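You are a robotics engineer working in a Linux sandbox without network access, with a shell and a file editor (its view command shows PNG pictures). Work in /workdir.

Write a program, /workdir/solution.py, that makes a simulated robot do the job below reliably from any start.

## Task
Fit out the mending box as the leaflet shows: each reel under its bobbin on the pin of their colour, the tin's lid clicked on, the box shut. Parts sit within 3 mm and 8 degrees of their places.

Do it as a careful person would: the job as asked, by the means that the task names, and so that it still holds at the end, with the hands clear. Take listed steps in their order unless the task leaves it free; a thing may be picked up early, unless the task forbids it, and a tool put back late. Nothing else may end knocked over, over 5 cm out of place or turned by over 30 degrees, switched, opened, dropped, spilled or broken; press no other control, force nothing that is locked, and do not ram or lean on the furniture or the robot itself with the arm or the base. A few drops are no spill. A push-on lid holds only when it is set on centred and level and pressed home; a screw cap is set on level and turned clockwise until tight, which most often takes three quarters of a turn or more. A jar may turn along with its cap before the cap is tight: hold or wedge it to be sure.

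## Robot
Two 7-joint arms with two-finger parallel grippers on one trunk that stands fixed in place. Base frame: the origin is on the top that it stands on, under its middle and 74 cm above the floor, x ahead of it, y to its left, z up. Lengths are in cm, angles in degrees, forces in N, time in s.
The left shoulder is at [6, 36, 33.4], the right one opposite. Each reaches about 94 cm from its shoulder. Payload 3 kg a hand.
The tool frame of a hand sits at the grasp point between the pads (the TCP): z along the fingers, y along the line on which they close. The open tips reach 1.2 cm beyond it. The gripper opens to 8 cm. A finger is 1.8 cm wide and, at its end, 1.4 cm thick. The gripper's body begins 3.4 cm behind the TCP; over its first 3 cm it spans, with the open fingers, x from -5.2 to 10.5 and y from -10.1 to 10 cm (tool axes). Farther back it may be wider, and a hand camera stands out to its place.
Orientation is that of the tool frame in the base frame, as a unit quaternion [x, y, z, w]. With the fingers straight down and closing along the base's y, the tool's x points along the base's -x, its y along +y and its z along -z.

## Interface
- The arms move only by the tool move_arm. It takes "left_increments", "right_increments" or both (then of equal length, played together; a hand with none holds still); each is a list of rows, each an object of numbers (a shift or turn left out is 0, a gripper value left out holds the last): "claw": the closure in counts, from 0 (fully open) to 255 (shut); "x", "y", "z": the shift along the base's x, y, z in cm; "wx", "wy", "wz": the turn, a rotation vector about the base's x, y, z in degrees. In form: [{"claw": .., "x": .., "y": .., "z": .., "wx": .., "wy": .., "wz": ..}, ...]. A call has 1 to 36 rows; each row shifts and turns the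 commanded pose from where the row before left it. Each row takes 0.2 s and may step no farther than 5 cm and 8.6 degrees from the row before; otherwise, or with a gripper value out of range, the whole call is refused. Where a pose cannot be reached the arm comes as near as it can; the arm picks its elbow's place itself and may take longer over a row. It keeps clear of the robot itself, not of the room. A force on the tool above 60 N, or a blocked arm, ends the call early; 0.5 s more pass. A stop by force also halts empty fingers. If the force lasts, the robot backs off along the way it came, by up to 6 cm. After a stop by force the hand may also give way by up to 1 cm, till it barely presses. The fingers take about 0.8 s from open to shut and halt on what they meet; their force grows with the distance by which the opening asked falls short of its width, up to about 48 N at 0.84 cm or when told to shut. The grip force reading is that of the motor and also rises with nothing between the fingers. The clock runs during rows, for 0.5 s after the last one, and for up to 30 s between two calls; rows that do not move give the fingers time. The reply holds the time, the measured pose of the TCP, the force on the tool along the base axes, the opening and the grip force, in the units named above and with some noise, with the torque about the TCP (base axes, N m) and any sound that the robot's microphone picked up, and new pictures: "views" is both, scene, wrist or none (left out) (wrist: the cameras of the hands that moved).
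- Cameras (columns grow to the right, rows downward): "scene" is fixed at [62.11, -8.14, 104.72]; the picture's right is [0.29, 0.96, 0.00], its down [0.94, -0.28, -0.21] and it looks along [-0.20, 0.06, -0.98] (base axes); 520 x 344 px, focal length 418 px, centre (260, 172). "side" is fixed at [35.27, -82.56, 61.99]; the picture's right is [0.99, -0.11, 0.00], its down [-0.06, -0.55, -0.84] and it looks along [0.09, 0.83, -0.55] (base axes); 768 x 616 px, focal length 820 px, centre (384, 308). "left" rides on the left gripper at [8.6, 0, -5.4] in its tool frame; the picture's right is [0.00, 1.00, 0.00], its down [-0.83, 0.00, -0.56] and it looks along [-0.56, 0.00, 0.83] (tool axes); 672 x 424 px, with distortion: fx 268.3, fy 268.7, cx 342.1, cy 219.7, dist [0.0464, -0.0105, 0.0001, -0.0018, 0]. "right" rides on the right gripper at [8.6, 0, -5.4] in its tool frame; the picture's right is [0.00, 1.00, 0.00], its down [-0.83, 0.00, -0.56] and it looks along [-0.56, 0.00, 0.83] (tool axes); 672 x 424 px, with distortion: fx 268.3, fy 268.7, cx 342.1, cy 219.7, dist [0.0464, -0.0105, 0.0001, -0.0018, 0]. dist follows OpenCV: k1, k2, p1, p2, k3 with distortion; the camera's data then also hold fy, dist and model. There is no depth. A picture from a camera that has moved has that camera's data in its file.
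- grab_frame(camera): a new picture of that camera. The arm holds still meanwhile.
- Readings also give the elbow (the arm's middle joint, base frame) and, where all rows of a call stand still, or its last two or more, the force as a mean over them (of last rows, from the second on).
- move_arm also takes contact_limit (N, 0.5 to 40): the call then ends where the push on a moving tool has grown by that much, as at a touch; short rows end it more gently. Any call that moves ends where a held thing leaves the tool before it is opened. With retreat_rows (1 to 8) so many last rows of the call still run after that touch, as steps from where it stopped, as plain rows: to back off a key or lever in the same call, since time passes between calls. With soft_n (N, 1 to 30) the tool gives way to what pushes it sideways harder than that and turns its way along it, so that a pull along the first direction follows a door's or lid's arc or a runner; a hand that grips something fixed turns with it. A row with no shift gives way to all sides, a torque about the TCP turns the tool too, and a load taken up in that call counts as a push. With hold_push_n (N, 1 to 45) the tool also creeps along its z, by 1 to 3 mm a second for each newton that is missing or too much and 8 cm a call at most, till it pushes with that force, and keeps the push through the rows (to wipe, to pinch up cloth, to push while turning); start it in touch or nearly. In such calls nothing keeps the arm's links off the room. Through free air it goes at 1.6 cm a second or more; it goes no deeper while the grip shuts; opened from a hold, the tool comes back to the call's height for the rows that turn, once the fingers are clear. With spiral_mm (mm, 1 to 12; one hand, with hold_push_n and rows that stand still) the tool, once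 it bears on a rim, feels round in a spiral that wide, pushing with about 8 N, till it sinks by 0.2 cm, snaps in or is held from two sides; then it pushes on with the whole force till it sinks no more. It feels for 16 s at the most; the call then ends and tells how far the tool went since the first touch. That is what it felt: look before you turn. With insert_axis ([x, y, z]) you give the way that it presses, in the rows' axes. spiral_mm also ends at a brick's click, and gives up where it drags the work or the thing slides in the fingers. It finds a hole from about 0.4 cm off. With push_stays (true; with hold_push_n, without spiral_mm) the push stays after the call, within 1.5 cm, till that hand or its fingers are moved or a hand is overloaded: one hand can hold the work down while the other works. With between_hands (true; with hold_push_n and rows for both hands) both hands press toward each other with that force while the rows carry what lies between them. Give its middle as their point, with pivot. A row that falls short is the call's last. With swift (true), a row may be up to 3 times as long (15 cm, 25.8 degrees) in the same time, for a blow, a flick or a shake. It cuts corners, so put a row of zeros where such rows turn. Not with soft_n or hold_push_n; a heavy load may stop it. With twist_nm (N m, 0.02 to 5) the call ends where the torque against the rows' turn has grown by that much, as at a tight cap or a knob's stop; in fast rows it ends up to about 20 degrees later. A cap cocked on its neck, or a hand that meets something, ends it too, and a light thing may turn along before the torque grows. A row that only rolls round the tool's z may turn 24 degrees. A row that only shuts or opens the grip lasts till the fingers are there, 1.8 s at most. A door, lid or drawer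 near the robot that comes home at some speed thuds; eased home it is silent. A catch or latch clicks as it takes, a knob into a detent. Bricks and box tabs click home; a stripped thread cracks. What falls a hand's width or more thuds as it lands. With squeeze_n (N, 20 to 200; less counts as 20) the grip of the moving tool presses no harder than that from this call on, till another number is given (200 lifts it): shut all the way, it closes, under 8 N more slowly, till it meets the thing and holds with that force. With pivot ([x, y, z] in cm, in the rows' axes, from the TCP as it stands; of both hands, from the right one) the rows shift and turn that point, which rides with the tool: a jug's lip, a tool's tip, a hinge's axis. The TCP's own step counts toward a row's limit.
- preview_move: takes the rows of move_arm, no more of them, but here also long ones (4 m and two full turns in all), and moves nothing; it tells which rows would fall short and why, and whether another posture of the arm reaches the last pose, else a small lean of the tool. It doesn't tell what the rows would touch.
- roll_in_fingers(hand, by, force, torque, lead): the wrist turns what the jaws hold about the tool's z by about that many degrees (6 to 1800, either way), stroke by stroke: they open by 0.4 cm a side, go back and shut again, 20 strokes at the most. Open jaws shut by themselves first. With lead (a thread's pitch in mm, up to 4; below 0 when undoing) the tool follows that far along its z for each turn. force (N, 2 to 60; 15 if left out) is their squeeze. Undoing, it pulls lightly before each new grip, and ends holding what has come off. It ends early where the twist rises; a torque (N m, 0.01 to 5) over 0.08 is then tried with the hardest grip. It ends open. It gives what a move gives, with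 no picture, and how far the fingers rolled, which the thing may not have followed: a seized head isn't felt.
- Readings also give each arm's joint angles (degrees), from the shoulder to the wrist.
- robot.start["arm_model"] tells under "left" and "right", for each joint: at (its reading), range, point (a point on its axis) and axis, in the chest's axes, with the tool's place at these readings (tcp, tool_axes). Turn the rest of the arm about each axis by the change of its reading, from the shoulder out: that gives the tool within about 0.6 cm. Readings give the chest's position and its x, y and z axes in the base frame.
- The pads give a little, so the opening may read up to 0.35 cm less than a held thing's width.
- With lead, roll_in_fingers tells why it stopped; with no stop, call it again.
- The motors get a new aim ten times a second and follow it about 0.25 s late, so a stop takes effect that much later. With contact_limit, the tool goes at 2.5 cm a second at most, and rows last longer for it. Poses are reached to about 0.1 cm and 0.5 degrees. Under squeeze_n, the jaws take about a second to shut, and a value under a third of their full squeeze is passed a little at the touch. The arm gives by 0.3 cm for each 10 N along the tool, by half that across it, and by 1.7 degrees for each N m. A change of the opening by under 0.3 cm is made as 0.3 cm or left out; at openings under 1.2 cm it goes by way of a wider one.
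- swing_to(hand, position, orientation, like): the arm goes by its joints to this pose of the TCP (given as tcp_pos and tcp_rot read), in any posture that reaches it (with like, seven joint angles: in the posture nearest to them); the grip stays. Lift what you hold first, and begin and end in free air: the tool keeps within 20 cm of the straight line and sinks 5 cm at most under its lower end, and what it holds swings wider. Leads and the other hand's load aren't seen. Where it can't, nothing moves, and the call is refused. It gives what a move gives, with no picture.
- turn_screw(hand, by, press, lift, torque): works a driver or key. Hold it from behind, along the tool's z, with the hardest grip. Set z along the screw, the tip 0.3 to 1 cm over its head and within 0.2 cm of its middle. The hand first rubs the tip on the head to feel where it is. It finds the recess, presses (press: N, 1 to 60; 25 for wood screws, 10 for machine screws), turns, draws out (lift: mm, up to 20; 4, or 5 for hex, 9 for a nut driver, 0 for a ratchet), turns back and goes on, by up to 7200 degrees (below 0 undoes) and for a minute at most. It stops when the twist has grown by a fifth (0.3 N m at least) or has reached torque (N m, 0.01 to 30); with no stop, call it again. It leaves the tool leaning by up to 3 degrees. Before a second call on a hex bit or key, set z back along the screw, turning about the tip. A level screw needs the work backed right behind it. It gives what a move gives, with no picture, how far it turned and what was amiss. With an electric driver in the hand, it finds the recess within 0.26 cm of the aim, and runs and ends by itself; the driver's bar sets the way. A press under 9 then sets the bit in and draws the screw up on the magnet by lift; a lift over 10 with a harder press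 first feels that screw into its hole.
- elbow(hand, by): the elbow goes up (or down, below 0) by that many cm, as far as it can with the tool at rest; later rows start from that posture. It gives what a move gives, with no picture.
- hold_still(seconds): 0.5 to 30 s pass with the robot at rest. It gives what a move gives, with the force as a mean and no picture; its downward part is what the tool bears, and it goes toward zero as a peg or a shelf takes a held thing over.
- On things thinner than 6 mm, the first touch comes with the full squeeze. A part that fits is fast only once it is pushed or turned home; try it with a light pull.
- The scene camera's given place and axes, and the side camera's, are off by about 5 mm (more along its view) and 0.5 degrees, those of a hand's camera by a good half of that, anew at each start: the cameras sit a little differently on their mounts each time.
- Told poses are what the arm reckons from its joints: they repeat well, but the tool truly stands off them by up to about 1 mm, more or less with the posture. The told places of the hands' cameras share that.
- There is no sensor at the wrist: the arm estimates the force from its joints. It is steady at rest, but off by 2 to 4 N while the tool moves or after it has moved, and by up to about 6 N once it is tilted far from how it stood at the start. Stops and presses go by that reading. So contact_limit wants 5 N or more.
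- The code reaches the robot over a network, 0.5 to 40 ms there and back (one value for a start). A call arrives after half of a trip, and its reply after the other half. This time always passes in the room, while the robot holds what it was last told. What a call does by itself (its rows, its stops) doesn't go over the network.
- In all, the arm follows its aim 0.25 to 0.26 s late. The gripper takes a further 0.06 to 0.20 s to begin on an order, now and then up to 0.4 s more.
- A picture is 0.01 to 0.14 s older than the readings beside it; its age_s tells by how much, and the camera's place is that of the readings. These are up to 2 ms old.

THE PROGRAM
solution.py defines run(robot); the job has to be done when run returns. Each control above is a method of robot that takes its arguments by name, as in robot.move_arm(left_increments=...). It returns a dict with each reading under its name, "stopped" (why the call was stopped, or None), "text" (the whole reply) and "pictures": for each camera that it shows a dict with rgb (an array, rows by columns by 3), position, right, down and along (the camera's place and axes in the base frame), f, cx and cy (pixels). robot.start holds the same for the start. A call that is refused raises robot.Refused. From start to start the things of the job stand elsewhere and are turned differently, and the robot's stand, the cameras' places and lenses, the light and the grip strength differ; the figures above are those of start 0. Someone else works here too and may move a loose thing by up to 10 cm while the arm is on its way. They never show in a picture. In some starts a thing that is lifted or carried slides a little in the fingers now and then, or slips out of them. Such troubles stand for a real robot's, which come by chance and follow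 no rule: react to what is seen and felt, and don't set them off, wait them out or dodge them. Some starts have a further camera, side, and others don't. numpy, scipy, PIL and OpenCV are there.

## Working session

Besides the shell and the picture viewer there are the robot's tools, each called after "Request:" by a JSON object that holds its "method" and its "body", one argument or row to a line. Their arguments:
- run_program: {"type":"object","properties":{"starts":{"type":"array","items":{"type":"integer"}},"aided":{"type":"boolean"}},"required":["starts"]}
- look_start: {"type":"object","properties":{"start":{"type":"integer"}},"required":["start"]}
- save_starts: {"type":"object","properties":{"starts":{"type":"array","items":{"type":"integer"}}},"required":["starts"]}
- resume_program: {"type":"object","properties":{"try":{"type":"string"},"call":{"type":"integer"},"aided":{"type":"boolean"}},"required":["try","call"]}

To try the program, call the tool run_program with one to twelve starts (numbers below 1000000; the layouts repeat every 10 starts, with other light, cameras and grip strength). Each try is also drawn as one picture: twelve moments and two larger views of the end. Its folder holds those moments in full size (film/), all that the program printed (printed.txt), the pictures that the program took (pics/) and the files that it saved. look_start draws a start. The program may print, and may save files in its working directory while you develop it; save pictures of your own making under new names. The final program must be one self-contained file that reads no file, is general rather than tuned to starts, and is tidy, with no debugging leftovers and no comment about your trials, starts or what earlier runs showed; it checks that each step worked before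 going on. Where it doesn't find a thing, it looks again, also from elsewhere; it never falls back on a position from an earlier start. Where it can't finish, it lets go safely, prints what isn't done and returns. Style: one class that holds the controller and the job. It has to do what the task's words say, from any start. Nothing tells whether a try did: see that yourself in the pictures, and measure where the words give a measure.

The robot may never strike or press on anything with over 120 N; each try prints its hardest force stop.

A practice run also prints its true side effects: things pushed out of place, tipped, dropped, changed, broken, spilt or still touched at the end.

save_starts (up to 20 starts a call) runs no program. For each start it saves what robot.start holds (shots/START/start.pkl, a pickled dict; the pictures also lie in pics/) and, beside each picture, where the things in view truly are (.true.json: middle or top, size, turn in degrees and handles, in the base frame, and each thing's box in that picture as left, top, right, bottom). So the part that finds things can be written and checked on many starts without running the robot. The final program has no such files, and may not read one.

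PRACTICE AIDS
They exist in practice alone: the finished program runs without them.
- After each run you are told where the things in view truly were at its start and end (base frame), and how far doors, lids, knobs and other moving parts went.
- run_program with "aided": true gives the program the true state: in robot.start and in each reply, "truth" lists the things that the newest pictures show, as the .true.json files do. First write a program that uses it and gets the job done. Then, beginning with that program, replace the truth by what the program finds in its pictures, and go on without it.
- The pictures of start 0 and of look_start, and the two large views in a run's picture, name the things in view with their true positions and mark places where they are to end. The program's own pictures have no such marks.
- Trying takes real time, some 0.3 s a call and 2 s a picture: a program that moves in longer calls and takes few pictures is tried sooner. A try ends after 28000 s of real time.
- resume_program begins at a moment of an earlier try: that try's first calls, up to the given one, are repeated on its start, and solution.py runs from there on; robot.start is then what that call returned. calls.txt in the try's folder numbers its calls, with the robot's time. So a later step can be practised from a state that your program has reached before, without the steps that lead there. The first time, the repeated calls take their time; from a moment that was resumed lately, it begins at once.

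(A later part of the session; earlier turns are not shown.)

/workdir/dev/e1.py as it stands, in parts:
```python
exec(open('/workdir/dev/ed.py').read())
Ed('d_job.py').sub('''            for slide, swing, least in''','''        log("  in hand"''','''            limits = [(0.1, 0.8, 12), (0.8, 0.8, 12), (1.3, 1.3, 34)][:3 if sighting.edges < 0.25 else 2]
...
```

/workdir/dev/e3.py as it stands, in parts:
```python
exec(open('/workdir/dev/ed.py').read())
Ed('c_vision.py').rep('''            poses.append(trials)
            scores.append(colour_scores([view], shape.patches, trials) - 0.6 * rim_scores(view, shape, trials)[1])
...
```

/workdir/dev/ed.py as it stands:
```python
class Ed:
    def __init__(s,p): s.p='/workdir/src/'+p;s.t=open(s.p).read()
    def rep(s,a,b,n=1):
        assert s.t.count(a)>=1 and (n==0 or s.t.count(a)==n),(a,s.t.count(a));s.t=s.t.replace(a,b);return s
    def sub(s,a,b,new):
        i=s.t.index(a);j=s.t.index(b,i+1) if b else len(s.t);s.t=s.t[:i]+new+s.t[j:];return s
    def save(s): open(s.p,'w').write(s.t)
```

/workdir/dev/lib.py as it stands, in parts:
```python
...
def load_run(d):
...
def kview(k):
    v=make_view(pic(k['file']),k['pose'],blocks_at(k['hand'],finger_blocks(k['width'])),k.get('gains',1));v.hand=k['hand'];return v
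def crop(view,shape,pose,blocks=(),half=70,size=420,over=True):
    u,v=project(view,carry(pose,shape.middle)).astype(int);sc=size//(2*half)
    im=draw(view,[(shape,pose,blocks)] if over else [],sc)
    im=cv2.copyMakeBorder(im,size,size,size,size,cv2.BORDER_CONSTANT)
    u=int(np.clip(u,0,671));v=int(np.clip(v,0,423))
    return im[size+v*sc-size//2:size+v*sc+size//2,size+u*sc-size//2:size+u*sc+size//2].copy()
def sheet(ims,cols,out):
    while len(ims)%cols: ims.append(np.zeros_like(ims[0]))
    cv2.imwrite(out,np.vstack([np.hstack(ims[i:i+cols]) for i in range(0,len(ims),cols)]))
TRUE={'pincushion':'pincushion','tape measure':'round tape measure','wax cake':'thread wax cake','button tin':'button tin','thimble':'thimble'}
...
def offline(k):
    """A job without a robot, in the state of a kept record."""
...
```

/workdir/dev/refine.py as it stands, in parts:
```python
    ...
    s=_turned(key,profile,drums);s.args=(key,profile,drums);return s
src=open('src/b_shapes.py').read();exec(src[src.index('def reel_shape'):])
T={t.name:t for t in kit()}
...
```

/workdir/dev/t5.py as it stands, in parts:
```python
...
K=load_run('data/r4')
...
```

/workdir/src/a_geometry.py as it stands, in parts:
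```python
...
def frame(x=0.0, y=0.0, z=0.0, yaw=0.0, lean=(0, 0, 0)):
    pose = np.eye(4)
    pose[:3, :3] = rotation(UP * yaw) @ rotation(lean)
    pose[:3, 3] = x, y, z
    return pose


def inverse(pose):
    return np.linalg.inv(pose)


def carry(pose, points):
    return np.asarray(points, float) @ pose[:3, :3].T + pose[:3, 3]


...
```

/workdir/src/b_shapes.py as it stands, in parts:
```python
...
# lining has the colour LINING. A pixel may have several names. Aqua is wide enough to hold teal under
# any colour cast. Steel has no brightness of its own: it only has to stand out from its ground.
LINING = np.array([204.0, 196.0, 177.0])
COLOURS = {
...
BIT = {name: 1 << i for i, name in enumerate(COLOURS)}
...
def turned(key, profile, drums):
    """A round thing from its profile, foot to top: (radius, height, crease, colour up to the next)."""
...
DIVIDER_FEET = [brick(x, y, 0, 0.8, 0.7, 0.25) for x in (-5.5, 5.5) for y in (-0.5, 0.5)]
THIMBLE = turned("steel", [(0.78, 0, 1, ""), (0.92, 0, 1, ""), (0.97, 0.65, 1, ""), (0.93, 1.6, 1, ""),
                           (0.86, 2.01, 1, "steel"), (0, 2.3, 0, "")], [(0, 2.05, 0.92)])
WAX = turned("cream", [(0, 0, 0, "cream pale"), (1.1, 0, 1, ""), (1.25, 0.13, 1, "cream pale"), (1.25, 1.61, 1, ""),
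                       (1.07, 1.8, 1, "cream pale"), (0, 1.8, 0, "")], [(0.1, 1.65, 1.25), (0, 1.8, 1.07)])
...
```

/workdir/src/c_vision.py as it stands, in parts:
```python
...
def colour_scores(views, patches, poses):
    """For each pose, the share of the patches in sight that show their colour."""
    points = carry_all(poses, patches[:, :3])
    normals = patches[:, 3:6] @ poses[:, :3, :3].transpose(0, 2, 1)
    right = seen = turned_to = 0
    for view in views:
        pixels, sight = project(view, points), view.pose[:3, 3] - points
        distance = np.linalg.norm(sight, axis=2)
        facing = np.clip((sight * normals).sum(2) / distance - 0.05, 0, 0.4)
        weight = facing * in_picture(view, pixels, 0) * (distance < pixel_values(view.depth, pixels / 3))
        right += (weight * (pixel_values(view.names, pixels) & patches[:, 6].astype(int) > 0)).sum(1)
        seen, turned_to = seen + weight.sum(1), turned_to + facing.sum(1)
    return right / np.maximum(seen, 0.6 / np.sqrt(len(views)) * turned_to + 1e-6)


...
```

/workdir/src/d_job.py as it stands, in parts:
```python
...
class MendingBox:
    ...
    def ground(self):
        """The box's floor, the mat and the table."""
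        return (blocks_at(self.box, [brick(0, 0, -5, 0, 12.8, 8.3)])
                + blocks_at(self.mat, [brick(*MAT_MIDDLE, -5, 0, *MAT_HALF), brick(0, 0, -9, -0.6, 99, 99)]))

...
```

Request:
{"method": "run_program", "body": {
  "starts": [710,711,712,713,714,715,716,717],
  "aided": true
}}

```text
start 710: the program ran to its end; ended at 1642 s after 654 calls; force stops 0; side effects: none; picture: runs/021_start710/film.png
truly, at the start (base frame, cm): long divider middle [43.1, -8.0, 2.4], turned 39.0 degrees; short divider middle [41.0, -16.9, 2.4], turned 39.0 degrees; short divider middle [55.3, -5.3, 2.4], turned 39.0 degrees; red cotton reel middle [53.7, 25.6, 2.7], turned 39.0 degrees; red wound bobbin middle [53.0, 17.4, 1.5], turned 39.0 degrees; yellow cotton reel middle [44.8, 18.4, 2.7], turned 39.0 degrees; yellow wound bobbin middle [61.9, 24.5, 1.5], turned 39.0 degrees; green cotton reel middle [58.1, 29.2, 2.7], turned 39.0 degrees; green wound bobbin middle [48.6, 13.8, 1.5], turned 39.0 degrees; blue cotton reel middle [49.3, 22.0, 2.7], turned 39.0 degrees; blue wound bobbin middle [57.5, 21.0, 1.5], turned 39.0 degrees; pincushion middle [65.4, 18.4, 2.6], turned 39.0 degrees; round tape measure middle [53.8, 9.0, 1.8], turned 39.0 degrees; thread wax cake middle [70.2, 12.6, 1.8], turned 39.0 degrees; button tin middle [59.6, 13.7, 2.0], turned 39.0 degrees; thimble middle [60.5, 4.7, 2.0], turned 39.0 degrees
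truly, at the end (base frame, cm): long divider middle [33.6, 1.1, 2.9], turned 40.0 degrees; short divider middle [36.7, 3.6, 2.9], turned 130.0 degrees; short divider middle [30.5, -1.5, 2.9], turned 130.0 degrees; red cotton reel middle [23.6, -2.3, 3.2], turned -33.0 degrees; red wound bobbin middle [23.5, -2.3, 5.6], turned -29.0 degrees; yellow cotton reel middle [26.3, 0.0, 3.2], turned 104.0 degrees; yellow wound bobbin middle [26.3, 0.0, 5.6], turned 3.0 degrees; green cotton reel middle [36.0, 8.0, 3.2], turned -50.0 degrees; green wound bobbin middle [36.0, 8.0, 5.6], turned -30.0 degrees; blue cotton reel middle [38.7, 10.4, 3.2], turned 87.0 degrees; blue wound bobbin middle [38.7, 10.4, 5.6], turned -31.0 degrees; pincushion middle [65.4, 18.4, 2.6], turned 39.0 degrees; round tape measure middle [53.8, 9.0, 1.8], turned 39.0 degrees; thread wax cake middle [42.7, 6.5, 2.6], turned 141.0 degrees; button tin middle [59.6, 13.7, 2.0], turned 39.0 degrees; thimble middle [29.8, 2.9, 2.5], turned -121.0 degrees
thimble: DROPPED
thimble: it is no longer where it was
wax cake: DROPPED
wax cake: the fingers met something on their way down
wax cake: the grip missed it
wax cake: the fingers met something on their way down
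wax cake: the fingers met something on their way down
wax cake: the fingers met something on their way down
Stopped, as the wax cake could not be fitted. Not done: wax cake, pincushion, button tin, tape measure, tin's lid, box's lid

start 711: the program ran to its end; ended at 2257 s after 785 calls; force stops 0; side effects: none; picture: runs/021_start711/film.png
truly, at the start (base frame, cm): long divider middle [44.9, -5.7, 2.1], turned 40.0 degrees; short divider middle [42.9, -14.6, 2.1], turned 40.0 degrees; short divider middle [57.1, -2.8, 2.1], turned 40.0 degrees; red cotton reel middle [55.0, 28.1, 2.4], turned 40.0 degrees; red wound bobbin middle [54.5, 19.8, 1.2], turned 40.0 degrees; yellow cotton reel middle [46.3, 20.8, 2.4], turned 40.0 degrees; yellow wound bobbin middle [63.3, 27.1, 1.2], turned 40.0 degrees; green cotton reel middle [59.4, 31.7, 2.4], turned 40.0 degrees; green wound bobbin middle [50.1, 16.2, 1.2], turned 40.0 degrees; blue cotton reel middle [50.7, 24.4, 2.4], turned 40.0 degrees; blue wound bobbin middle [58.9, 23.5, 1.2], turned 40.0 degrees; pincushion middle [66.9, 21.0, 2.3], turned 40.0 degrees; round tape measure middle [55.4, 11.4, 1.5], turned 40.0 degrees; thread wax cake middle [71.7, 15.3, 1.5], turned 40.0 degrees; button tin middle [61.1, 16.2, 1.7], turned 40.0 degrees; thimble middle [62.1, 7.3, 1.7], turned 40.0 degrees
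truly, at the end (base frame, cm): long divider middle [37.1, 4.2, 2.6], turned 42.0 degrees; short divider middle [40.1, 6.9, 2.6], turned 132.0 degrees; short divider middle [34.2, 1.5, 2.6], turned 132.0 degrees; red cotton reel middle [27.3, 0.5, 2.9], turned -33.0 degrees; red wound bobbin middle [27.3, 0.4, 5.3], turned -30.0 degrees; yellow cotton reel middle [29.9, 2.9, 2.9], turned 96.0 degrees; yellow wound bobbin middle [29.9, 2.8, 5.3], turned -28.0 degrees; green cotton reel middle [39.3, 11.3, 2.9], turned -32.0 degrees; green wound bobbin middle [39.3, 11.3, 5.3], turned 15.0 degrees; blue cotton reel middle [42.0, 13.8, 2.9], turned 66.0 degrees; blue wound bobbin middle [42.0, 13.7, 5.3], turned -33.0 degrees; pincushion middle [33.7, -4.1, 2.8], turned 84.0 degrees; round tape measure middle [45.8, 6.7, 2.0], turned 28.0 degrees; thread wax cake middle [35.9, 8.3, 2.0], turned -4.0 degrees; button tin middle [39.7, 1.5, 2.2], turned 19.0 degrees; thimble middle [33.3, 5.9, 2.2], turned -11.0 degrees
blue reel: it slipped out of the fingers
wax cake: DROPPED
pincushion: DROPPED
box's lid: DROPPED
box's lid: it was not found
box's lid: it was not found
box's lid: it was not found
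box's lid: it was not found
box's lid: it was not found
Stopped, as the box's lid could not be fitted. Not done: box's lid

start 712: the program ran to its end; ended at 1366 s after 620 calls; force stops 0; side effects: none; picture: runs/021_start712/film.png
truly, at the start (base frame, cm): long divider middle [47.0, -6.0, 2.3], turned 38.0 degrees; short divider middle [44.7, -14.8, 2.3], turned 38.0 degrees; short divider middle [59.2, -3.4, 2.3], turned 38.0 degrees; red cotton reel middle [57.9, 27.5, 2.6], turned 38.0 degrees; red wound bobbin middle [57.1, 19.3, 1.4], turned 38.0 degrees; yellow cotton reel middle [48.9, 20.5, 2.6], turned 38.0 degrees; yellow wound bobbin middle [66.1, 26.4, 1.4], turned 38.0 degrees; green cotton reel middle [62.3, 31.1, 2.6], turned 38.0 degrees; green wound bobbin middle [52.7, 15.8, 1.4], turned 38.0 degrees; blue cotton reel middle [53.4, 24.0, 2.6], turned 38.0 degrees; blue wound bobbin middle [61.6, 22.8, 1.4], turned 38.0 degrees; pincushion middle [69.5, 20.2, 2.5], turned 38.0 degrees; round tape measure middle [57.8, 10.9, 1.7], turned 38.0 degrees; thread wax cake middle [74.2, 14.3, 1.7], turned 38.0 degrees; button tin middle [63.7, 15.6, 1.9], turned 38.0 degrees; thimble middle [64.4, 6.6, 1.9], turned 38.0 degrees
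truly, at the end (base frame, cm): long divider middle [38.9, 4.4, 2.8], turned 39.0 degrees; short divider middle [42.0, 6.9, 2.8], turned 129.0 degrees; short divider middle [35.8, 2.0, 2.8], turned 129.0 degrees; red cotton reel middle [28.7, 1.3, 3.1], turned -33.0 degrees; red wound bobbin middle [28.7, 1.2, 5.5], turned -36.0 degrees; yellow cotton reel middle [31.6, 3.5, 3.1], turned 93.0 degrees; yellow wound bobbin middle [31.5, 3.5, 5.5], turned -35.0 degrees; green cotton reel middle [41.4, 11.5, 3.1], turned -49.0 degrees; green wound bobbin middle [41.4, 11.4, 5.5], turned -30.0 degrees; blue cotton reel middle [44.2, 13.7, 3.1], turned 94.0 degrees; blue wound bobbin middle [44.1, 13.6, 5.5], turned -35.0 degrees; pincushion middle [69.5, 20.2, 2.5], turned 38.0 degrees; round tape measure middle [57.8, 10.9, 1.7], turned 38.0 degrees; thread wax cake middle [43.6, 10.2, 2.5], turned 81.0 degrees; button tin middle [63.7, 15.6, 1.9], turned 38.0 degrees; thimble middle [35.0, 6.3, 2.4], turned 10.0 degrees
thimble: DROPPED
wax cake: DROPPED
wax cake: it is no longer where it was
wax cake: it is no longer where it was
wax cake: it is no longer where it was
wax cake: it is no longer where it was
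wax cake: it is no longer where it was
Stopped, as the wax cake could not be fitted. Not done: wax cake, pincushion, button tin, tape measure, tin's lid, box's lid

start 713: the program ran to its end; ended at 847 s after 486 calls; force stops 0; side effects: none; picture: runs/021_start713/film.png
truly, at the start (base frame, cm): long divider middle [46.4, -4.1, 2.0], turned 42.0 degrees; short divider middle [44.7, -13.0, 2.0], turned 42.0 degrees; short divider middle [58.4, -0.8, 2.0], turned 42.0 degrees; red cotton reel middle [55.4, 30.0, 2.3], turned 42.0 degrees; red wound bobbin middle [55.1, 21.8, 1.1], turned 42.0 degrees; yellow cotton reel middle [46.9, 22.5, 2.3], turned 42.0 degrees; yellow wound bobbin middle [63.7, 29.3, 1.1], turned 42.0 degrees; green cotton reel middle [59.7, 33.8, 2.3], turned 42.0 degrees; green wound bobbin middle [50.9, 18.0, 1.1], turned 42.0 degrees; blue cotton reel middle [51.2, 26.2, 2.3], turned 42.0 degrees; blue wound bobbin middle [59.4, 25.5, 1.1], turned 42.0 degrees; pincushion middle [67.5, 23.4, 2.3], turned 42.0 degrees; round tape measure middle [56.3, 13.4, 1.4], turned 42.0 degrees; thread wax cake middle [72.5, 17.8, 1.4], turned 42.0 degrees; button tin middle [61.9, 18.4, 1.7], turned 42.0 degrees; thimble middle [63.1, 9.5, 1.6], turned 42.0 degrees
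truly, at the end (base frame, cm): long divider middle [37.9, 6.1, 2.5], turned 41.0 degrees; short divider middle [40.9, 8.8, 2.5], turned 131.0 degrees; short divider middle [34.9, 3.5, 2.5], turned 131.0 degrees; red cotton reel middle [27.9, 2.4, 2.8], turned -23.0 degrees; red wound bobbin middle [27.9, 2.5, 5.2], turned -35.0 degrees; yellow cotton reel middle [30.7, 4.9, 2.8], turned 103.0 degrees; yellow wound bobbin middle [30.6, 4.9, 5.2], turned -15.0 degrees; green cotton reel middle [40.0, 13.2, 2.8], turned -50.0 degrees; green wound bobbin middle [40.1, 13.2, 5.2], turned 24.0 degrees; blue cotton reel middle [42.7, 15.6, 2.8], turned 94.0 degrees; blue wound bobbin middle [42.8, 15.6, 5.2], turned -30.0 degrees; pincushion middle [34.4, -2.2, 2.8], turned 139.0 degrees; round tape measure middle [46.6, 8.6, 1.9], turned 112.0 degrees; thread wax cake middle [36.6, 10.2, 1.9], turned -41.0 degrees; button tin middle [40.5, 3.3, 2.2], turned 18.0 degrees; thimble middle [34.0, 7.9, 2.1], turned -14.0 degrees
pincushion: DROPPED
pincushion: the fingers met something on their way down
tin's lid: DROPPED

start 714: the program ran to its end; ended at 1591 s after 572 calls; force stops 0; side effects: none; picture: runs/021_start714/film.png
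truly, at the start (base frame, cm): long divider middle [51.6, 0.1, 1.6], turned 42.0 degrees; short divider middle [49.9, -8.8, 1.6], turned 42.0 degrees; short divider middle [63.7, 3.5, 1.6], turned 42.0 degrees; red cotton reel middle [60.6, 34.3, 1.9], turned 42.0 degrees; red wound bobbin middle [60.3, 26.0, 0.7], turned 42.0 degrees; yellow cotton reel middle [52.1, 26.7, 1.9], turned 42.0 degrees; yellow wound bobbin middle [68.9, 33.6, 0.7], turned 42.0 degrees; green cotton reel middle [64.9, 38.1, 1.9], turned 42.0 degrees; green wound bobbin middle [56.1, 22.2, 0.7], turned 42.0 degrees; blue cotton reel middle [56.3, 30.5, 1.9], turned 42.0 degrees; blue wound bobbin middle [64.6, 29.8, 0.7], turned 42.0 degrees; pincushion middle [72.7, 27.6, 1.8], turned 42.0 degrees; round tape measure middle [61.5, 17.6, 1.0], turned 42.0 degrees; thread wax cake middle [77.7, 22.0, 1.0], turned 42.0 degrees; button tin middle [67.1, 22.6, 1.2], turned 42.0 degrees; thimble middle [68.3, 13.7, 1.2], turned 42.0 degrees
truly, at the end (base frame, cm): long divider middle [43.0, 10.1, 2.1], turned 42.0 degrees; short divider middle [45.9, 12.8, 2.1], turned 132.0 degrees; short divider middle [40.1, 7.5, 2.1], turned 132.0 degrees; red cotton reel middle [33.1, 6.5, 2.4], turned -23.0 degrees; red wound bobbin middle [33.1, 6.5, 4.8], turned -31.0 degrees; yellow cotton reel middle [35.8, 8.8, 2.4], turned 94.0 degrees; yellow wound bobbin middle [35.7, 8.8, 4.8], turned -30.0 degrees; green cotton reel middle [45.2, 17.2, 2.4], turned -59.0 degrees; green wound bobbin middle [45.2, 17.2, 4.8], turned -30.0 degrees; blue cotton reel middle [47.9, 19.6, 2.4], turned 93.0 degrees; blue wound bobbin middle [47.8, 19.6, 4.8], turned -40.0 degrees; pincushion middle [72.7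, 27.6, 1.8], turned 42.0 degrees; round tape measure middle [61.5, 17.6, 1.0], turned 42.0 degrees; thread wax cake middle [77.7, 22.0, 1.0], turned 42.0 degrees; button tin middle [67.1, 22.6, 1.2], turned 42.0 degrees; thimble middle [52.2, 12.6, 1.5], turned 92.0 degrees
thimble: DROPPED
thimble: it was not found
thimble: it was not found
thimble: it was not found
thimble: it was not found
thimble: it was not found
Stopped, as the thimble could not be fitted. Not done: thimble, wax cake, pincushion, button tin, tape measure, tin's lid, box's lid

start 715: the program ran to its end; ended at 967 s after 569 calls; force stops 0; side effects: none; picture: runs/021_start715/film.png
truly, at the start (base frame, cm): long divider middle [51.1, -3.2, 1.5], turned 42.0 degrees; short divider middle [49.5, -12.1, 1.5], turned 42.0 degrees; short divider middle [63.1, 0.4, 1.5], turned 42.0 degrees; red cotton reel middle [59.6, 31.1, 1.8], turned 42.0 degrees; red wound bobbin middle [59.5, 22.8, 0.6], turned 42.0 degrees; yellow cotton reel middle [51.2, 23.4, 1.8], turned 42.0 degrees; yellow wound bobbin middle [67.9, 30.5, 0.6], turned 42.0 degrees; green cotton reel middle [63.8, 34.9, 1.8], turned 42.0 degrees; green wound bobbin middle [55.3, 19.0, 0.6], turned 42.0 degrees; blue cotton reel middle [55.4, 27.2, 1.8], turned 42.0 degrees; blue wound bobbin middle [63.7, 26.7, 0.6], turned 42.0 degrees; pincushion middle [71.8, 24.6, 1.8], turned 42.0 degrees; round tape measure middle [60.7, 14.5, 0.9], turned 42.0 degrees; thread wax cake middle [76.8, 19.1, 0.9], turned 42.0 degrees; button tin middle [66.2, 19.5, 1.2], turned 42.0 degrees; thimble middle [67.6, 10.6, 1.1], turned 42.0 degrees
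truly, at the end (base frame, cm): long divider middle [42.4, 6.4, 2.0], turned 43.0 degrees; short divider middle [45.2, 9.1, 2.0], turned 133.0 degrees; short divider middle [39.4, 3.7, 2.0], turned 133.0 degrees; red cotton reel middle [32.5, 2.5, 2.3], turned -89.0 degrees; red wound bobbin middle [32.5, 2.5, 4.7], turned -30.0 degrees; yellow cotton reel middle [35.1, 5.0, 2.3], turned 99.0 degrees; yellow wound bobbin middle [35.1, 5.0, 4.7], turned -30.0 degrees; green cotton reel middle [44.3, 13.5, 2.3], turned -50.0 degrees; green wound bobbin middle [44.4, 13.5, 4.7], turned -44.0 degrees; blue cotton reel middle [47.0, 16.0, 2.3], turned 98.0 degrees; blue wound bobbin middle [47.0, 15.9, 4.7], turned -14.0 degrees; pincushion middle [39.1, -1.9, 2.3], turned -86.0 degrees; round tape measure middle [50.9, 9.1, 1.4], turned -86.0 degrees; thread wax cake middle [40.9, 10.4, 1.4], turned -35.0 degrees; button tin middle [44.9, 3.6, 1.7], turned 93.0 degrees; thimble middle [38.4, 8.0, 1.6], turned -18.0 degrees
red reel: it did not go into its place
red reel: it slipped out of the fingers
blue bobbin: it slipped out of the fingers
thimble: DROPPED
tape measure: DROPPED
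tin's lid: DROPPED

start 716: the program ran to its end; ended at 1541 s after 676 calls; force stops 0; side effects: none; picture: runs/021_start716/film.png
truly, at the start (base frame, cm): long divider middle [51.0, -2.8, 1.8], turned 42.0 degrees; short divider middle [49.3, -11.7, 1.8], turned 42.0 degrees; short divider middle [63.0, 0.5, 1.8], turned 42.0 degrees; red cotton reel middle [59.8, 31.3, 2.1], turned 42.0 degrees; red wound bobbin middle [59.6, 23.0, 0.9], turned 42.0 degrees; yellow cotton reel middle [51.4, 23.7, 2.1], turned 42.0 degrees; yellow wound bobbin middle [68.1, 30.6, 0.9], turned 42.0 degrees; green cotton reel middle [64.1, 35.1, 2.1], turned 42.0 degrees; green wound bobbin middle [55.4, 19.2, 0.9], turned 42.0 degrees; blue cotton reel middle [55.6, 27.5, 2.1], turned 42.0 degrees; blue wound bobbin middle [63.8, 26.8, 0.9], turned 42.0 degrees; pincushion middle [71.9, 24.7, 2.1], turned 42.0 degrees; round tape measure middle [60.8, 14.7, 1.2], turned 42.0 degrees; thread wax cake middle [77.0, 19.1, 1.2], turned 42.0 degrees; button tin middle [66.4, 19.7, 1.5], turned 42.0 degrees; thimble middle [67.6, 10.8, 1.4], turned 42.0 degrees
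truly, at the end (base frame, cm): long divider middle [42.5, 7.2, 2.3], turned 42.0 degrees; short divider middle [45.4, 9.9, 2.3], turned 132.0 degrees; short divider middle [39.5, 4.5, 2.3], turned 132.0 degrees; red cotton reel middle [32.6, 3.4, 2.6], turned -29.0 degrees; red wound bobbin middle [32.5, 3.4, 5.0], turned -31.0 degrees; yellow cotton reel middle [35.2, 5.8, 2.6], turned 98.0 degrees; yellow wound bobbin middle [35.2, 5.8, 5.0], turned -30.0 degrees; green cotton reel middle [44.6, 14.2, 2.6], turned -45.0 degrees; green wound bobbin middle [44.6, 14.3, 5.0], turned 24.0 degrees; blue cotton reel middle [47.2, 16.7, 2.6], turned 93.0 degrees; blue wound bobbin middle [47.2, 16.6, 5.0], turned -31.0 degrees; pincushion middle [71.9, 24.7, 2.1], turned 42.0 degrees; round tape measure middle [60.8, 14.7, 1.2], turned 42.0 degrees; thread wax cake middle [77.0, 19.1, 1.2], turned 42.0 degrees; button tin middle [66.4, 19.7, 1.5], turned 42.0 degrees; thimble middle [60.5, 4.8, 1.4], turned 114.0 degrees
thimble: DROPPED
thimble: it was not found
thimble: it was not found
thimble: it did not go into its place
thimble: it did not go into its place
thimble: it did not go into its place
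Stopped, as the thimble could not be fitted. Not done: thimble, wax cake, pincushion, button tin, tape measure, tin's lid, box's lid

start 717: the program ran to its end; ended at 1491 s after 535 calls; force stops 0; side effects: none; picture: runs/021_start717/film.png
truly, at the start (base frame, cm): long divider middle [45.3, -6.4, 2.0], turned 40.0 degrees; short divider middle [43.3, -15.2, 2.0], turned 40.0 degrees; short divider middle [57.5, -3.5, 2.0], turned 40.0 degrees; red cotton reel middle [55.5, 27.4, 2.3], turned 40.0 degrees; red wound bobbin middle [55.0, 19.1, 1.1], turned 40.0 degrees; yellow cotton reel middle [46.7, 20.1, 2.3], turned 40.0 degrees; yellow wound bobbin middle [63.7, 26.4, 1.1], turned 40.0 degrees; green cotton reel middle [59.9, 31.0, 2.3], turned 40.0 degrees; green wound bobbin middle [50.6, 15.5, 1.1], turned 40.0 degrees; blue cotton reel middle [51.1, 23.8, 2.3], turned 40.0 degrees; blue wound bobbin middle [59.3, 22.8, 1.1], turned 40.0 degrees; pincushion middle [67.3, 20.3, 2.3], turned 40.0 degrees; round tape measure middle [55.8, 10.8, 1.4], turned 40.0 degrees; thread wax cake middle [72.1, 14.6, 1.4], turned 40.0 degrees; button tin middle [61.6, 15.5, 1.7], turned 40.0 degrees; thimble middle [62.5, 6.6, 1.6], turned 40.0 degrees
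truly, at the end (base frame, cm): long divider middle [37.1, 3.8, 2.5], turned 40.0 degrees; short divider middle [40.2, 6.4, 2.5], turned 130.0 degrees; short divider middle [34.1, 1.3, 2.5], turned 130.0 degrees; red cotton reel middle [27.1, 0.5, 2.8], turned -23.0 degrees; red wound bobbin middle [27.1, 0.4, 5.2], turned -23.0 degrees; yellow cotton reel middle [29.9, 2.8, 2.8], turned 93.0 degrees; yellow wound bobbin middle [29.9, 2.8, 5.2], turned -35.0 degrees; green cotton reel middle [39.5, 10.8, 2.8], turned -50.0 degrees; green wound bobbin middle [39.6, 10.9, 5.2], turned -30.0 degrees; blue cotton reel middle [42.3, 13.1, 2.8], turned 94.0 degrees; blue wound bobbin middle [42.2, 13.1, 5.2], turned -35.0 degrees; pincushion middle [67.3, 20.3, 2.3], turned 40.0 degrees; round tape measure middle [55.8, 10.7, 1.4], turned 40.0 degrees; thread wax cake middle [72.1, 14.6, 1.4], turned 40.0 degrees; button tin middle [61.6, 15.5, 1.7], turned 40.0 degrees; thimble middle [45.1, 5.7, 2.0], turned 72.0 degrees
thimble: DROPPED
thimble: it is no longer where it was
thimble: it was not found
thimble: it was not found
thimble: it was not found
thimble: it was not found
Stopped, as the thimble could not be fitted. Not done: thimble, wax cake, pincushion, button tin, tape measure, tin's lid, box's lid
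```

```bash
cd /workdir; cut -c1-150 dev/t19.out | grep -E "^[0-9]|wax|thimble|tin's" | head -20; cat > dev/v2.py <<'EOF'
exec(open('/workdir/dev/lib.py').read())
# v2.py name run:view ... : the four views up to `view`, cropped round the true place, with the believed outline in a fifth
def true_of(ks,n):
    for k in ks[::-1]:
        T=k.get('truth') or [];T=T['things'] if isinstance(T,dict) else T
        for x in T:
            if x['name']==TRUE[n]: return x
if __name__=='__main__':
  n=sys.argv[1];ims=[]
  for a in sys.argv[2:]:
    d,i=a.split(':');i=int(i);K=load_run('runs/'+d);ks=K[i-3:i+1];x=true_of(ks,n);sh=offline(ks[-1]).T[n].shape
    print(a,carry(inverse(ks[-1]['box']),x['centre']),x.get('tilt'))
    p=frame(*(x['centre']-sh.middle))
    ims+=[crop(kview(k),sh,p,(),40,240,False) for k in K[i-3:i+2]]+[crop(kview(K[i+1]),sh,K[i+1]['poses'][n],(),40,240)]
  sheet(ims,6,'dev/a.png')
EOF
for s in 710 714 716 717; do echo $s; awk "/== thimble/{f=1} /== wax/{f=0} f" runs/021_start$s/log.txt | cut -c1-130 | grep -E "seek|TROUBLE|locate" | sed -n 3,8p; done
```

```text
26 [('first short divider', array([ 11.07, -18.86])), ('red reel', array([29.28,  5.69])), ('green reel', array([34.98,  5.68])), ('blue reel', array(
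  spot tin's lid e0.60 c1.00 n135 [ 27.34 -14.89  -0.01] yaw -0 []
  spot wax cake e0.70 c1.00 n95 [ 33.91 -14.85   0.01] yaw -0 [0.23, 0.06]
  spot thimble e0.36 c0.93 n174 [ 21.39 -14.34  -0.01] yaw -0 []
tin's lid              e 0.60 (26) 0.71  c 0.97 (11) 1.00
wax cake               e 0.66 (6) 0.72  c 1.00 (16) 1.00
thimble                e 0.34 (1) 0.49  c 0.93 (26) 1.00
63 109.90297860569424
710
[v98]   seek thimble 0.10 e0.21 c0.49 [  7.7  -12.88   0.37] yaw 73.8 axis [45. -4.] tilt 45.30
[v102]   seek thimble 0.23 e0.26 c0.87 [  8.89 -13.43   0.14] yaw 66.4 axis [-7.7 22.1] tilt 23.59
[v106]   seek thimble 0.31 e0.38 c0.87 [  8.44 -14.05   0.6 ] yaw 130.9 axis [18.6 48.9] tilt 54.93
[v107]   locate e0.36 c0.75 [ 0.   -0.04  0.06] yaw 4.9 axis [6.1 3.3] still 0.16
[v107] TROUBLE it is no longer where it was
[v115]   seek thimble 0.22 e0.25 c0.90 [  9.05 -12.22   0.42] yaw -14.8 axis [-14.8 -26.7] tilt 31.16
714
[v96]   seek thimble 0.16 e0.25 c0.90 [12.94  9.25  1.  ] yaw -89.6 axis [-84.3   2.5] tilt 84.88
[v100]   seek thimble 0.16 e0.30 c0.82 [ -1.51 -18.85   0.07] yaw -24.7 axis [  0.1 -33.1] tilt 33.06
[v104]   seek thimble 0.14 e0.17 c1.00 [ 25.32 -24.6    1.79] yaw -136.3 axis [-0.1 27.8] DOWN tilt 152.25
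[v108]   seek thimble 0.33 e0.57 c1.00 [ 8.59 12.5   4.35] yaw 105.4 axis [76.7 10.7] tilt 97.77
[v112]   seek thimble 0.23 e0.45 c1.00 [-10.01   8.23   6.6 ] yaw -69.4 axis [-16.3 -20.5] DOWN tilt 153.28
[v116]   seek thimble 0.19 e0.22 c0.86 [-19.86  14.53   6.12] yaw -49.3 axis [-17.5 -29.5] DOWN tilt 144.76
716
[v93]   seek thimble 0.26 e0.43 c0.60 [1.61 1.53 1.05] yaw 0.4 axis [0. 0.] tilt 0.00
[v97]   seek thimble 0.27 e0.45 c0.60 [1.62 1.51 1.  ] yaw 0.4 axis [0. 0.] tilt 0.00
[v101]   seek thimble 0.16 e0.22 c0.93 [ 28.6  -23.03  -0.11] yaw 138.7 axis [26.2 49.9] tilt 62.00
[v105]   seek thimble 0.18 e0.32 c0.99 [13.4  13.81  4.76] yaw 27.5 axis [  4.6 -82.3] tilt 96.14
[v109]   seek thimble 0.24 e0.28 c0.92 [ 10.65 -24.31   1.68] yaw -163.0 axis [ 0.3 61.7] tilt 118.31
[v113]   seek thimble 0.11 e0.14 c0.91 [-36.67  10.26   0.89] yaw 1.7 axis [  0.5 -85.5] tilt 94.46
717
[v93]   seek thimble 0.20 e0.23 c0.98 [23.95 -5.03  0.65] yaw 42.4 axis [ 22.4 -11.6] tilt 25.54
[v97]   seek thimble 0.06 e0.15 c0.40 [-11.3   -2.4    3.31] yaw 91.4 axis [52.4  5. ] DOWN tilt 127.19
[v101]   seek thimble 0.27 e0.32 c0.97 [4.38 2.28 6.38] yaw 108.7 axis [28.8  0. ] DOWN tilt 151.24
[v102]   locate e0.15 c0.00 [ 0.58 -0.42 -0.12] yaw 26.4 axis [-14.2   1.3] still 0.00
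[v102] TROUBLE it is no longer where it was
[v110]   seek thimble 0.19 e0.25 c0.88 [  5.68 -18.5    0.39] yaw -30.8 axis [ -2.3 -29.5] tilt 29.58
```

```bash
cd /workdir && python3 dev/v2.py thimble 021_start710:98 021_start714:96 021_start716:93 021_start717:93
```

```text
021_start710:98 [  9.55 -13.01   0.38] 90
021_start714:96 [ 8.42 -4.29  0.85] 90
021_start716:93 [1.22 1.39 1.01] 180
021_start717:93 [ 7.33 -3.68  0.99] 90
```

View /workdir/dev/a.png

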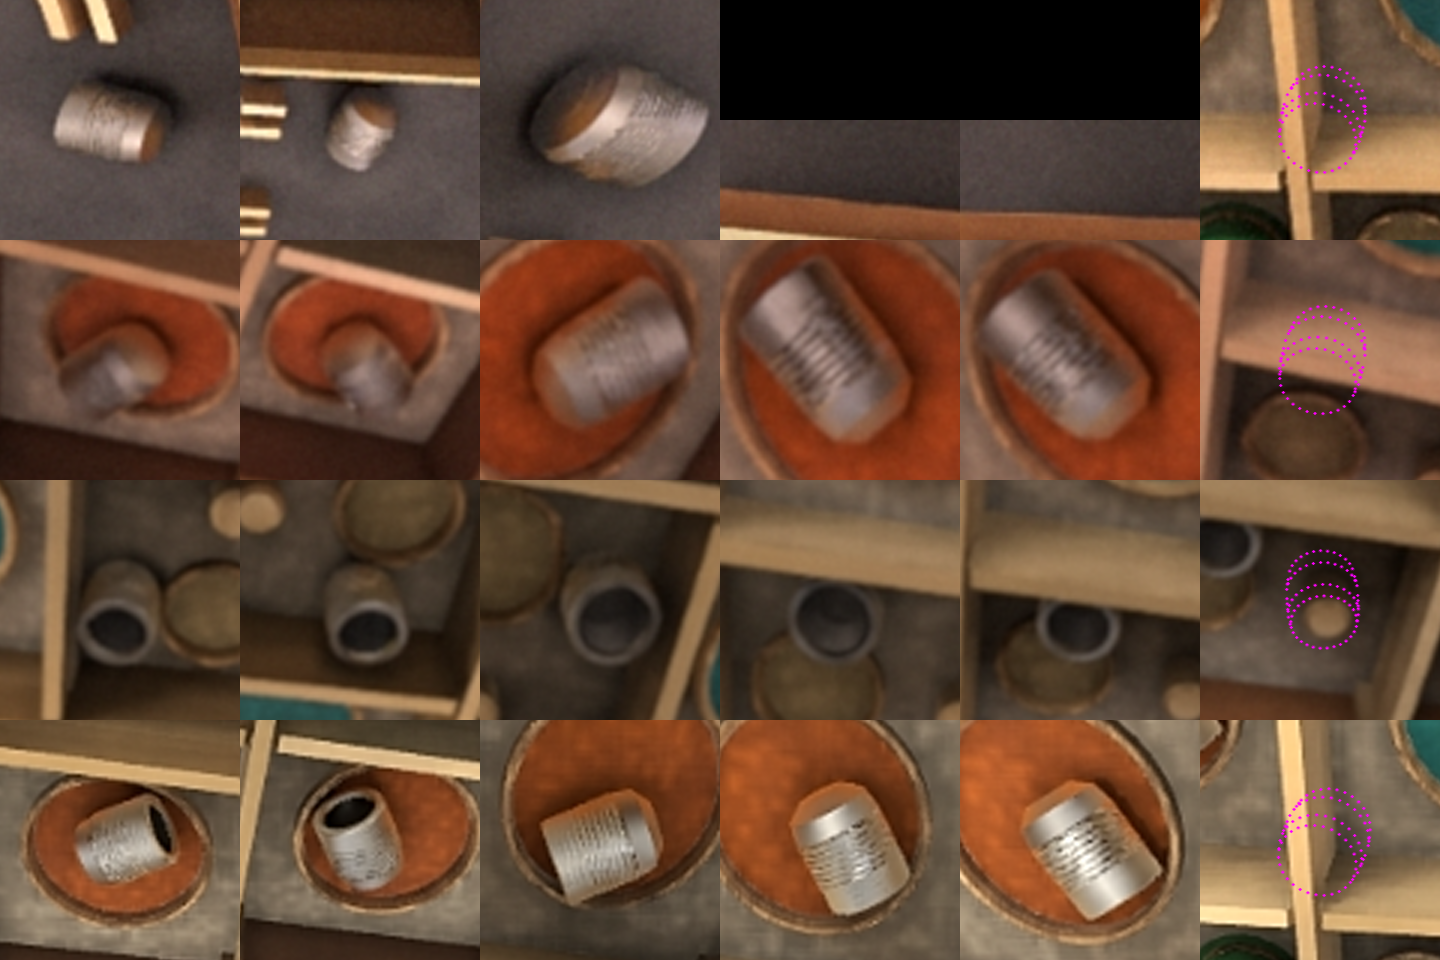

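```bash
cd /workdir && cat > /tmp/e.py <<'EOF'
exec(open('/workdir/dev/ed.py').read())
e=Ed('b_shapes.py')
e.rep('''THIMBLE = turned("steel", [(0.78, 0, 1, ""), (0.92, 0, 1, ""), (0.97, 0.65, 1, ""), (0.93, 1.6, 1, ""),
                           (0.86, 2.01, 1, "steel"), (0, 2.3, 0, "")], [(0, 2.05, 0.92)])
''','''THIMBLE = turned("steel", [(0, 0, 0, "steel"), (0.78, 0, 1, ""), (0.92, 0, 1, "steel"), (0.97, 0.65, 1, "steel"),
                           (0.93, 1.6, 1, "steel"), (0.86, 2.01, 1, "steel"), (0, 2.3, 0, "")], [(0, 2.05, 0.92)])
''')
e.rep('''Steel has no brightness of its own: it only has to stand out from its ground.
''','''Steel has no brightness of its own: it only has to stand out from its ground, and
# only where it faces up, as elsewhere it mirrors what is round it.
''')
e.save()
e=Ed('c_vision.py')
e.rep('''    right = seen = turned_to = 0
''','''    telling = (patches[:, 6] != BIT["steel"]) | (normals[..., 2] > 0.6)
    right = seen = turned_to = 0
''')
e.rep('''        facing = np.clip((sight * normals).sum(2) / distance - 0.05, 0, 0.4)
''','''        facing = np.clip((sight * normals).sum(2) / distance - 0.05, 0, 0.4) * telling
''')
e.save()
EOF
python3 /tmp/e.py; for s in 710 712; do echo $s; awk "/== wax/{f=1} f" runs/021_start$s/log.txt | cut -c1-130 | grep -E "seek|TROUBLE|locate|grasp|drag " | sed -n 4,13p; done;  python3 dev/v2.py "wax cake" $(for s in 710 712; do grep "seek wax" runs/021_start$s/log.txt | sed -n '1p;4p' | sed -E "s/\[v([0-9]+)\].*/021_start$s:\1/"; done); cp dev/a.png dev/b.png; grep -c "seek thimble" runs/*/log.txt | grep -v ":0"
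```

```text
710
[v165]   seek wax cake 0.57 e0.59 c0.98 [ 9.49 -2.33  1.06] yaw -96.2 axis [11.9 13.8] tilt 18.36
[v165]   drag [-0.32  0.73  0.  ] [0.   0.   2.39] 3.10
[v170]   seek wax cake 0.51 e0.52 c1.00 [ 9.41 -1.56  0.89] yaw 30.0 axis [10.2 10.3] tilt 14.61
[v170]   drag [ 0.01 -0.8   0.  ] [0.   0.   2.34] 1.71
[v175]   seek wax cake 0.44 e0.44 c1.00 [ 9.47 -1.51  0.92] yaw 8.4 axis [5.9 5.7] tilt 8.26
[v175]   drag [-0.8  -0.01  0.  ] [0.   0.   2.24] 1.75
[v180]   seek wax cake 0.51 e0.51 c1.00 [ 9.21 -1.47  0.9 ] yaw -140.2 axis [12.3 12.1] tilt 17.39
[v180]   grasp worth -12.82 drawback 0.00 open 3.10 tilt 17.39 in hand 0.00 [0.  0.  1.9]
[v181]   locate e0.41 c1.00 [-0.01 -0.12  0.  ] yaw -21.7 axis [0.7 6.7] still 0.49
[v181] TROUBLE the fingers met something on their way down
712
[v111]   seek wax cake 0.26 e0.28 c0.95 [8.88 1.49 0.8 ] yaw 90.2 axis [ 7.2 15.7] tilt 17.36
[v115]   seek wax cake 0.29 e0.33 c1.00 [ -5.04 -21.63   0.36] yaw -20.7 axis [  0.4 -31.7] tilt 31.73
[v119]   seek wax cake 0.38 e0.44 c1.00 [ 29.25 -20.48   0.31] yaw 3.3 axis [ -0.1 -30.1] tilt 30.08
[v119]   grasp worth 2.13 drawback 2.65 open 3.90 tilt 10.34 in hand 20.00 [0.03 0.22 1.49]
[v120]   locate e0.10 c0.91 [ 0.42 -0.52  0.29] yaw -19.4 axis [-10.9   2.5] still 0.01
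[v120] TROUBLE it is no longer where it was
[v128]   seek wax cake 0.24 e0.25 c1.00 [  2.14 -23.21   0.31] yaw -0.6 axis [  1.1 -64.8] tilt 64.87
[v132]   seek wax cake 0.30 e0.35 c0.99 [ -6.19 -21.96   0.05] yaw -43.6 axis [  1.7 -34.8] tilt 34.85
[v136]   seek wax cake 0.39 e0.45 c1.00 [ 29.71 -19.63   0.83] yaw 5.1 axis [ -0.1 -29.8] tilt 29.85
[v136]   grasp worth 2.49 drawback 2.30 open 3.90 tilt 11.16 in hand 20.00 [0.03 0.1  1.16]
021_start710:165 [10.64 -2.42  1.28] 161
021_start710:180 [10.31 -1.52  1.16] 161
021_start712:111 [8.65 1.62 1.19] 90
021_start712:128 [8.68 1.61 1.21] 90
runs/012_start26/log.txt:1
runs/015_start2/log.txt:5
runs/015_start4/log.txt:1
runs/015_start5/log.txt:1
runs/015_start7/log.txt:1
runs/019_start52/log.txt:1
runs/019_start53/log.txt:1
runs/020_start707/log.txt:2
runs/021_start710/log.txt:10
runs/021_start712/log.txt:1
runs/021_start714/log.txt:35
runs/021_start715/log.txt:1
runs/021_start716/log.txt:25
runs/021_start717/log.txt:31
```

View /workdir/dev/b.png

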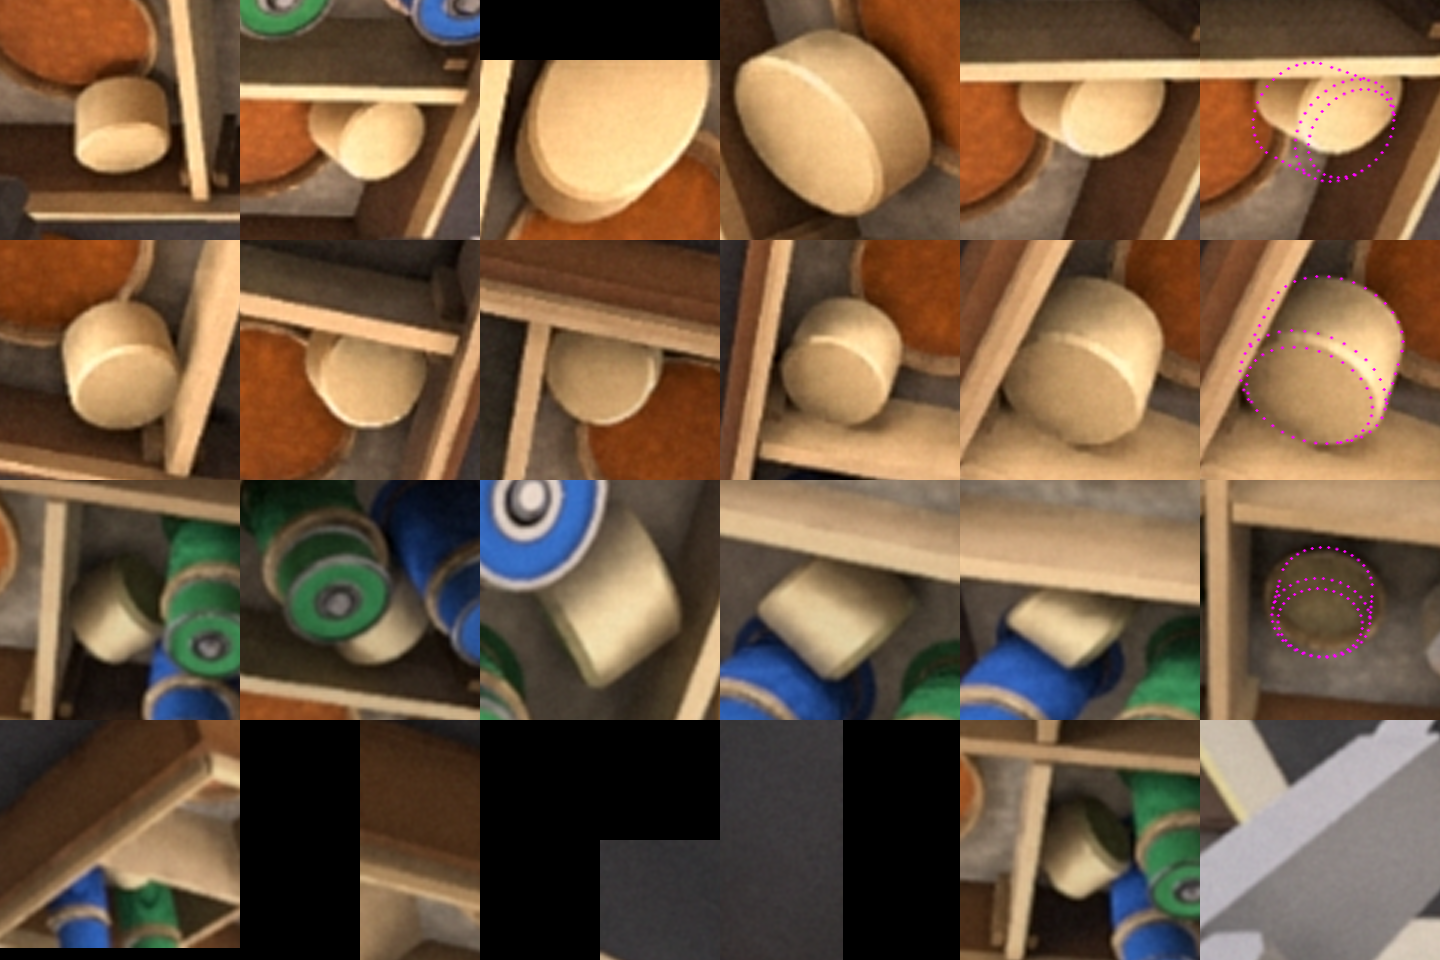

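```bash
cd /workdir && timeout 570 python3 dev/t8.py runs/021_start710:98,102,106,115 runs/021_start714:96,100,104 runs/021_start716:93,97,101 runs/021_start717:93,97,101,110 | cut -c1-170
```

```text
021_start710 v98 23s was 0.10 thimble 0.12 e0.19 c0.74 n139 [  9.21 -21.57  -0.22] yaw 164 tilt 38.40 err (14.04, 90)
021_start710 v102 23s was 0.23 thimble 0.21 e0.33 c0.98 n185 [  9.44 -14.15  -0.08] yaw 31 tilt 43.19 err (14.04, 90)
021_start710 v106 23s was 0.31 thimble 0.34 e0.35 c0.98 n191 [  9.09 -12.56   1.72] yaw -60 tilt 123.91 err (0.68, 90)
021_start710 v115 24s was 0.22 thimble 0.30 e0.32 c0.94 n377 [  8.52 -13.86   0.98] yaw 164 tilt 90.15 err (0.09, 90)
021_start714 v96 23s was 0.16 thimble 0.32 e0.49 c0.84 n122 [-16.02   8.27   2.07] yaw 23 tilt 132.94 err (27.26, 90)
021_start714 v100 23s was 0.16 thimble 0.24 e0.33 c0.73 n199 [  1.99 -21.06   2.5 ] yaw 136 tilt 146.18 err (8.73, 90)
021_start714 v104 23s was 0.14 thimble 0.20 e0.25 c1.00 n134 [ 28.25 -18.32   2.36] yaw 178 tilt 146.91 err (8.73, 90)
021_start716 v93 23s was 0.26 thimble 0.34 e0.43 c0.80 n400 [1.63 1.53 2.87] yaw -161 tilt 180.00 err (0.24, 180)
021_start716 v97 23s was 0.27 thimble 0.31 e0.42 c0.76 n370 [1.63 1.51 2.81] yaw -161 tilt 180.00 err (0.19, 180)
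021_start716 v101 22s was 0.16 thimble 0.32 e0.36 c0.89 n251 [ 36.55 -11.88   1.87] yaw 50 tilt 142.59 err (36.83, 180)
021_start717 v93 23s was 0.20 thimble 0.25 e0.38 c0.67 n330 [ 6.89 -2.58  1.47] yaw 33 tilt 88.64 err (4.59, 90)
021_start717 v97 22s was 0.06 thimble 0.14 e0.16 c0.87 n279 [  0.75 -19.9    2.22] yaw -156 tilt 147.36 err (4.59, 90)
021_start717 v101 23s was 0.27 thimble 0.15 e0.26 c0.57 n209 [ 26.3  -20.81   2.05] yaw 118 tilt 152.05 err (4.59, 90)
021_start717 v110 23s was 0.19 thimble 0.24 e0.38 c0.90 n133 [-17.28   9.94   0.95] yaw 46 tilt 110.35 err (7.49, 90)
```

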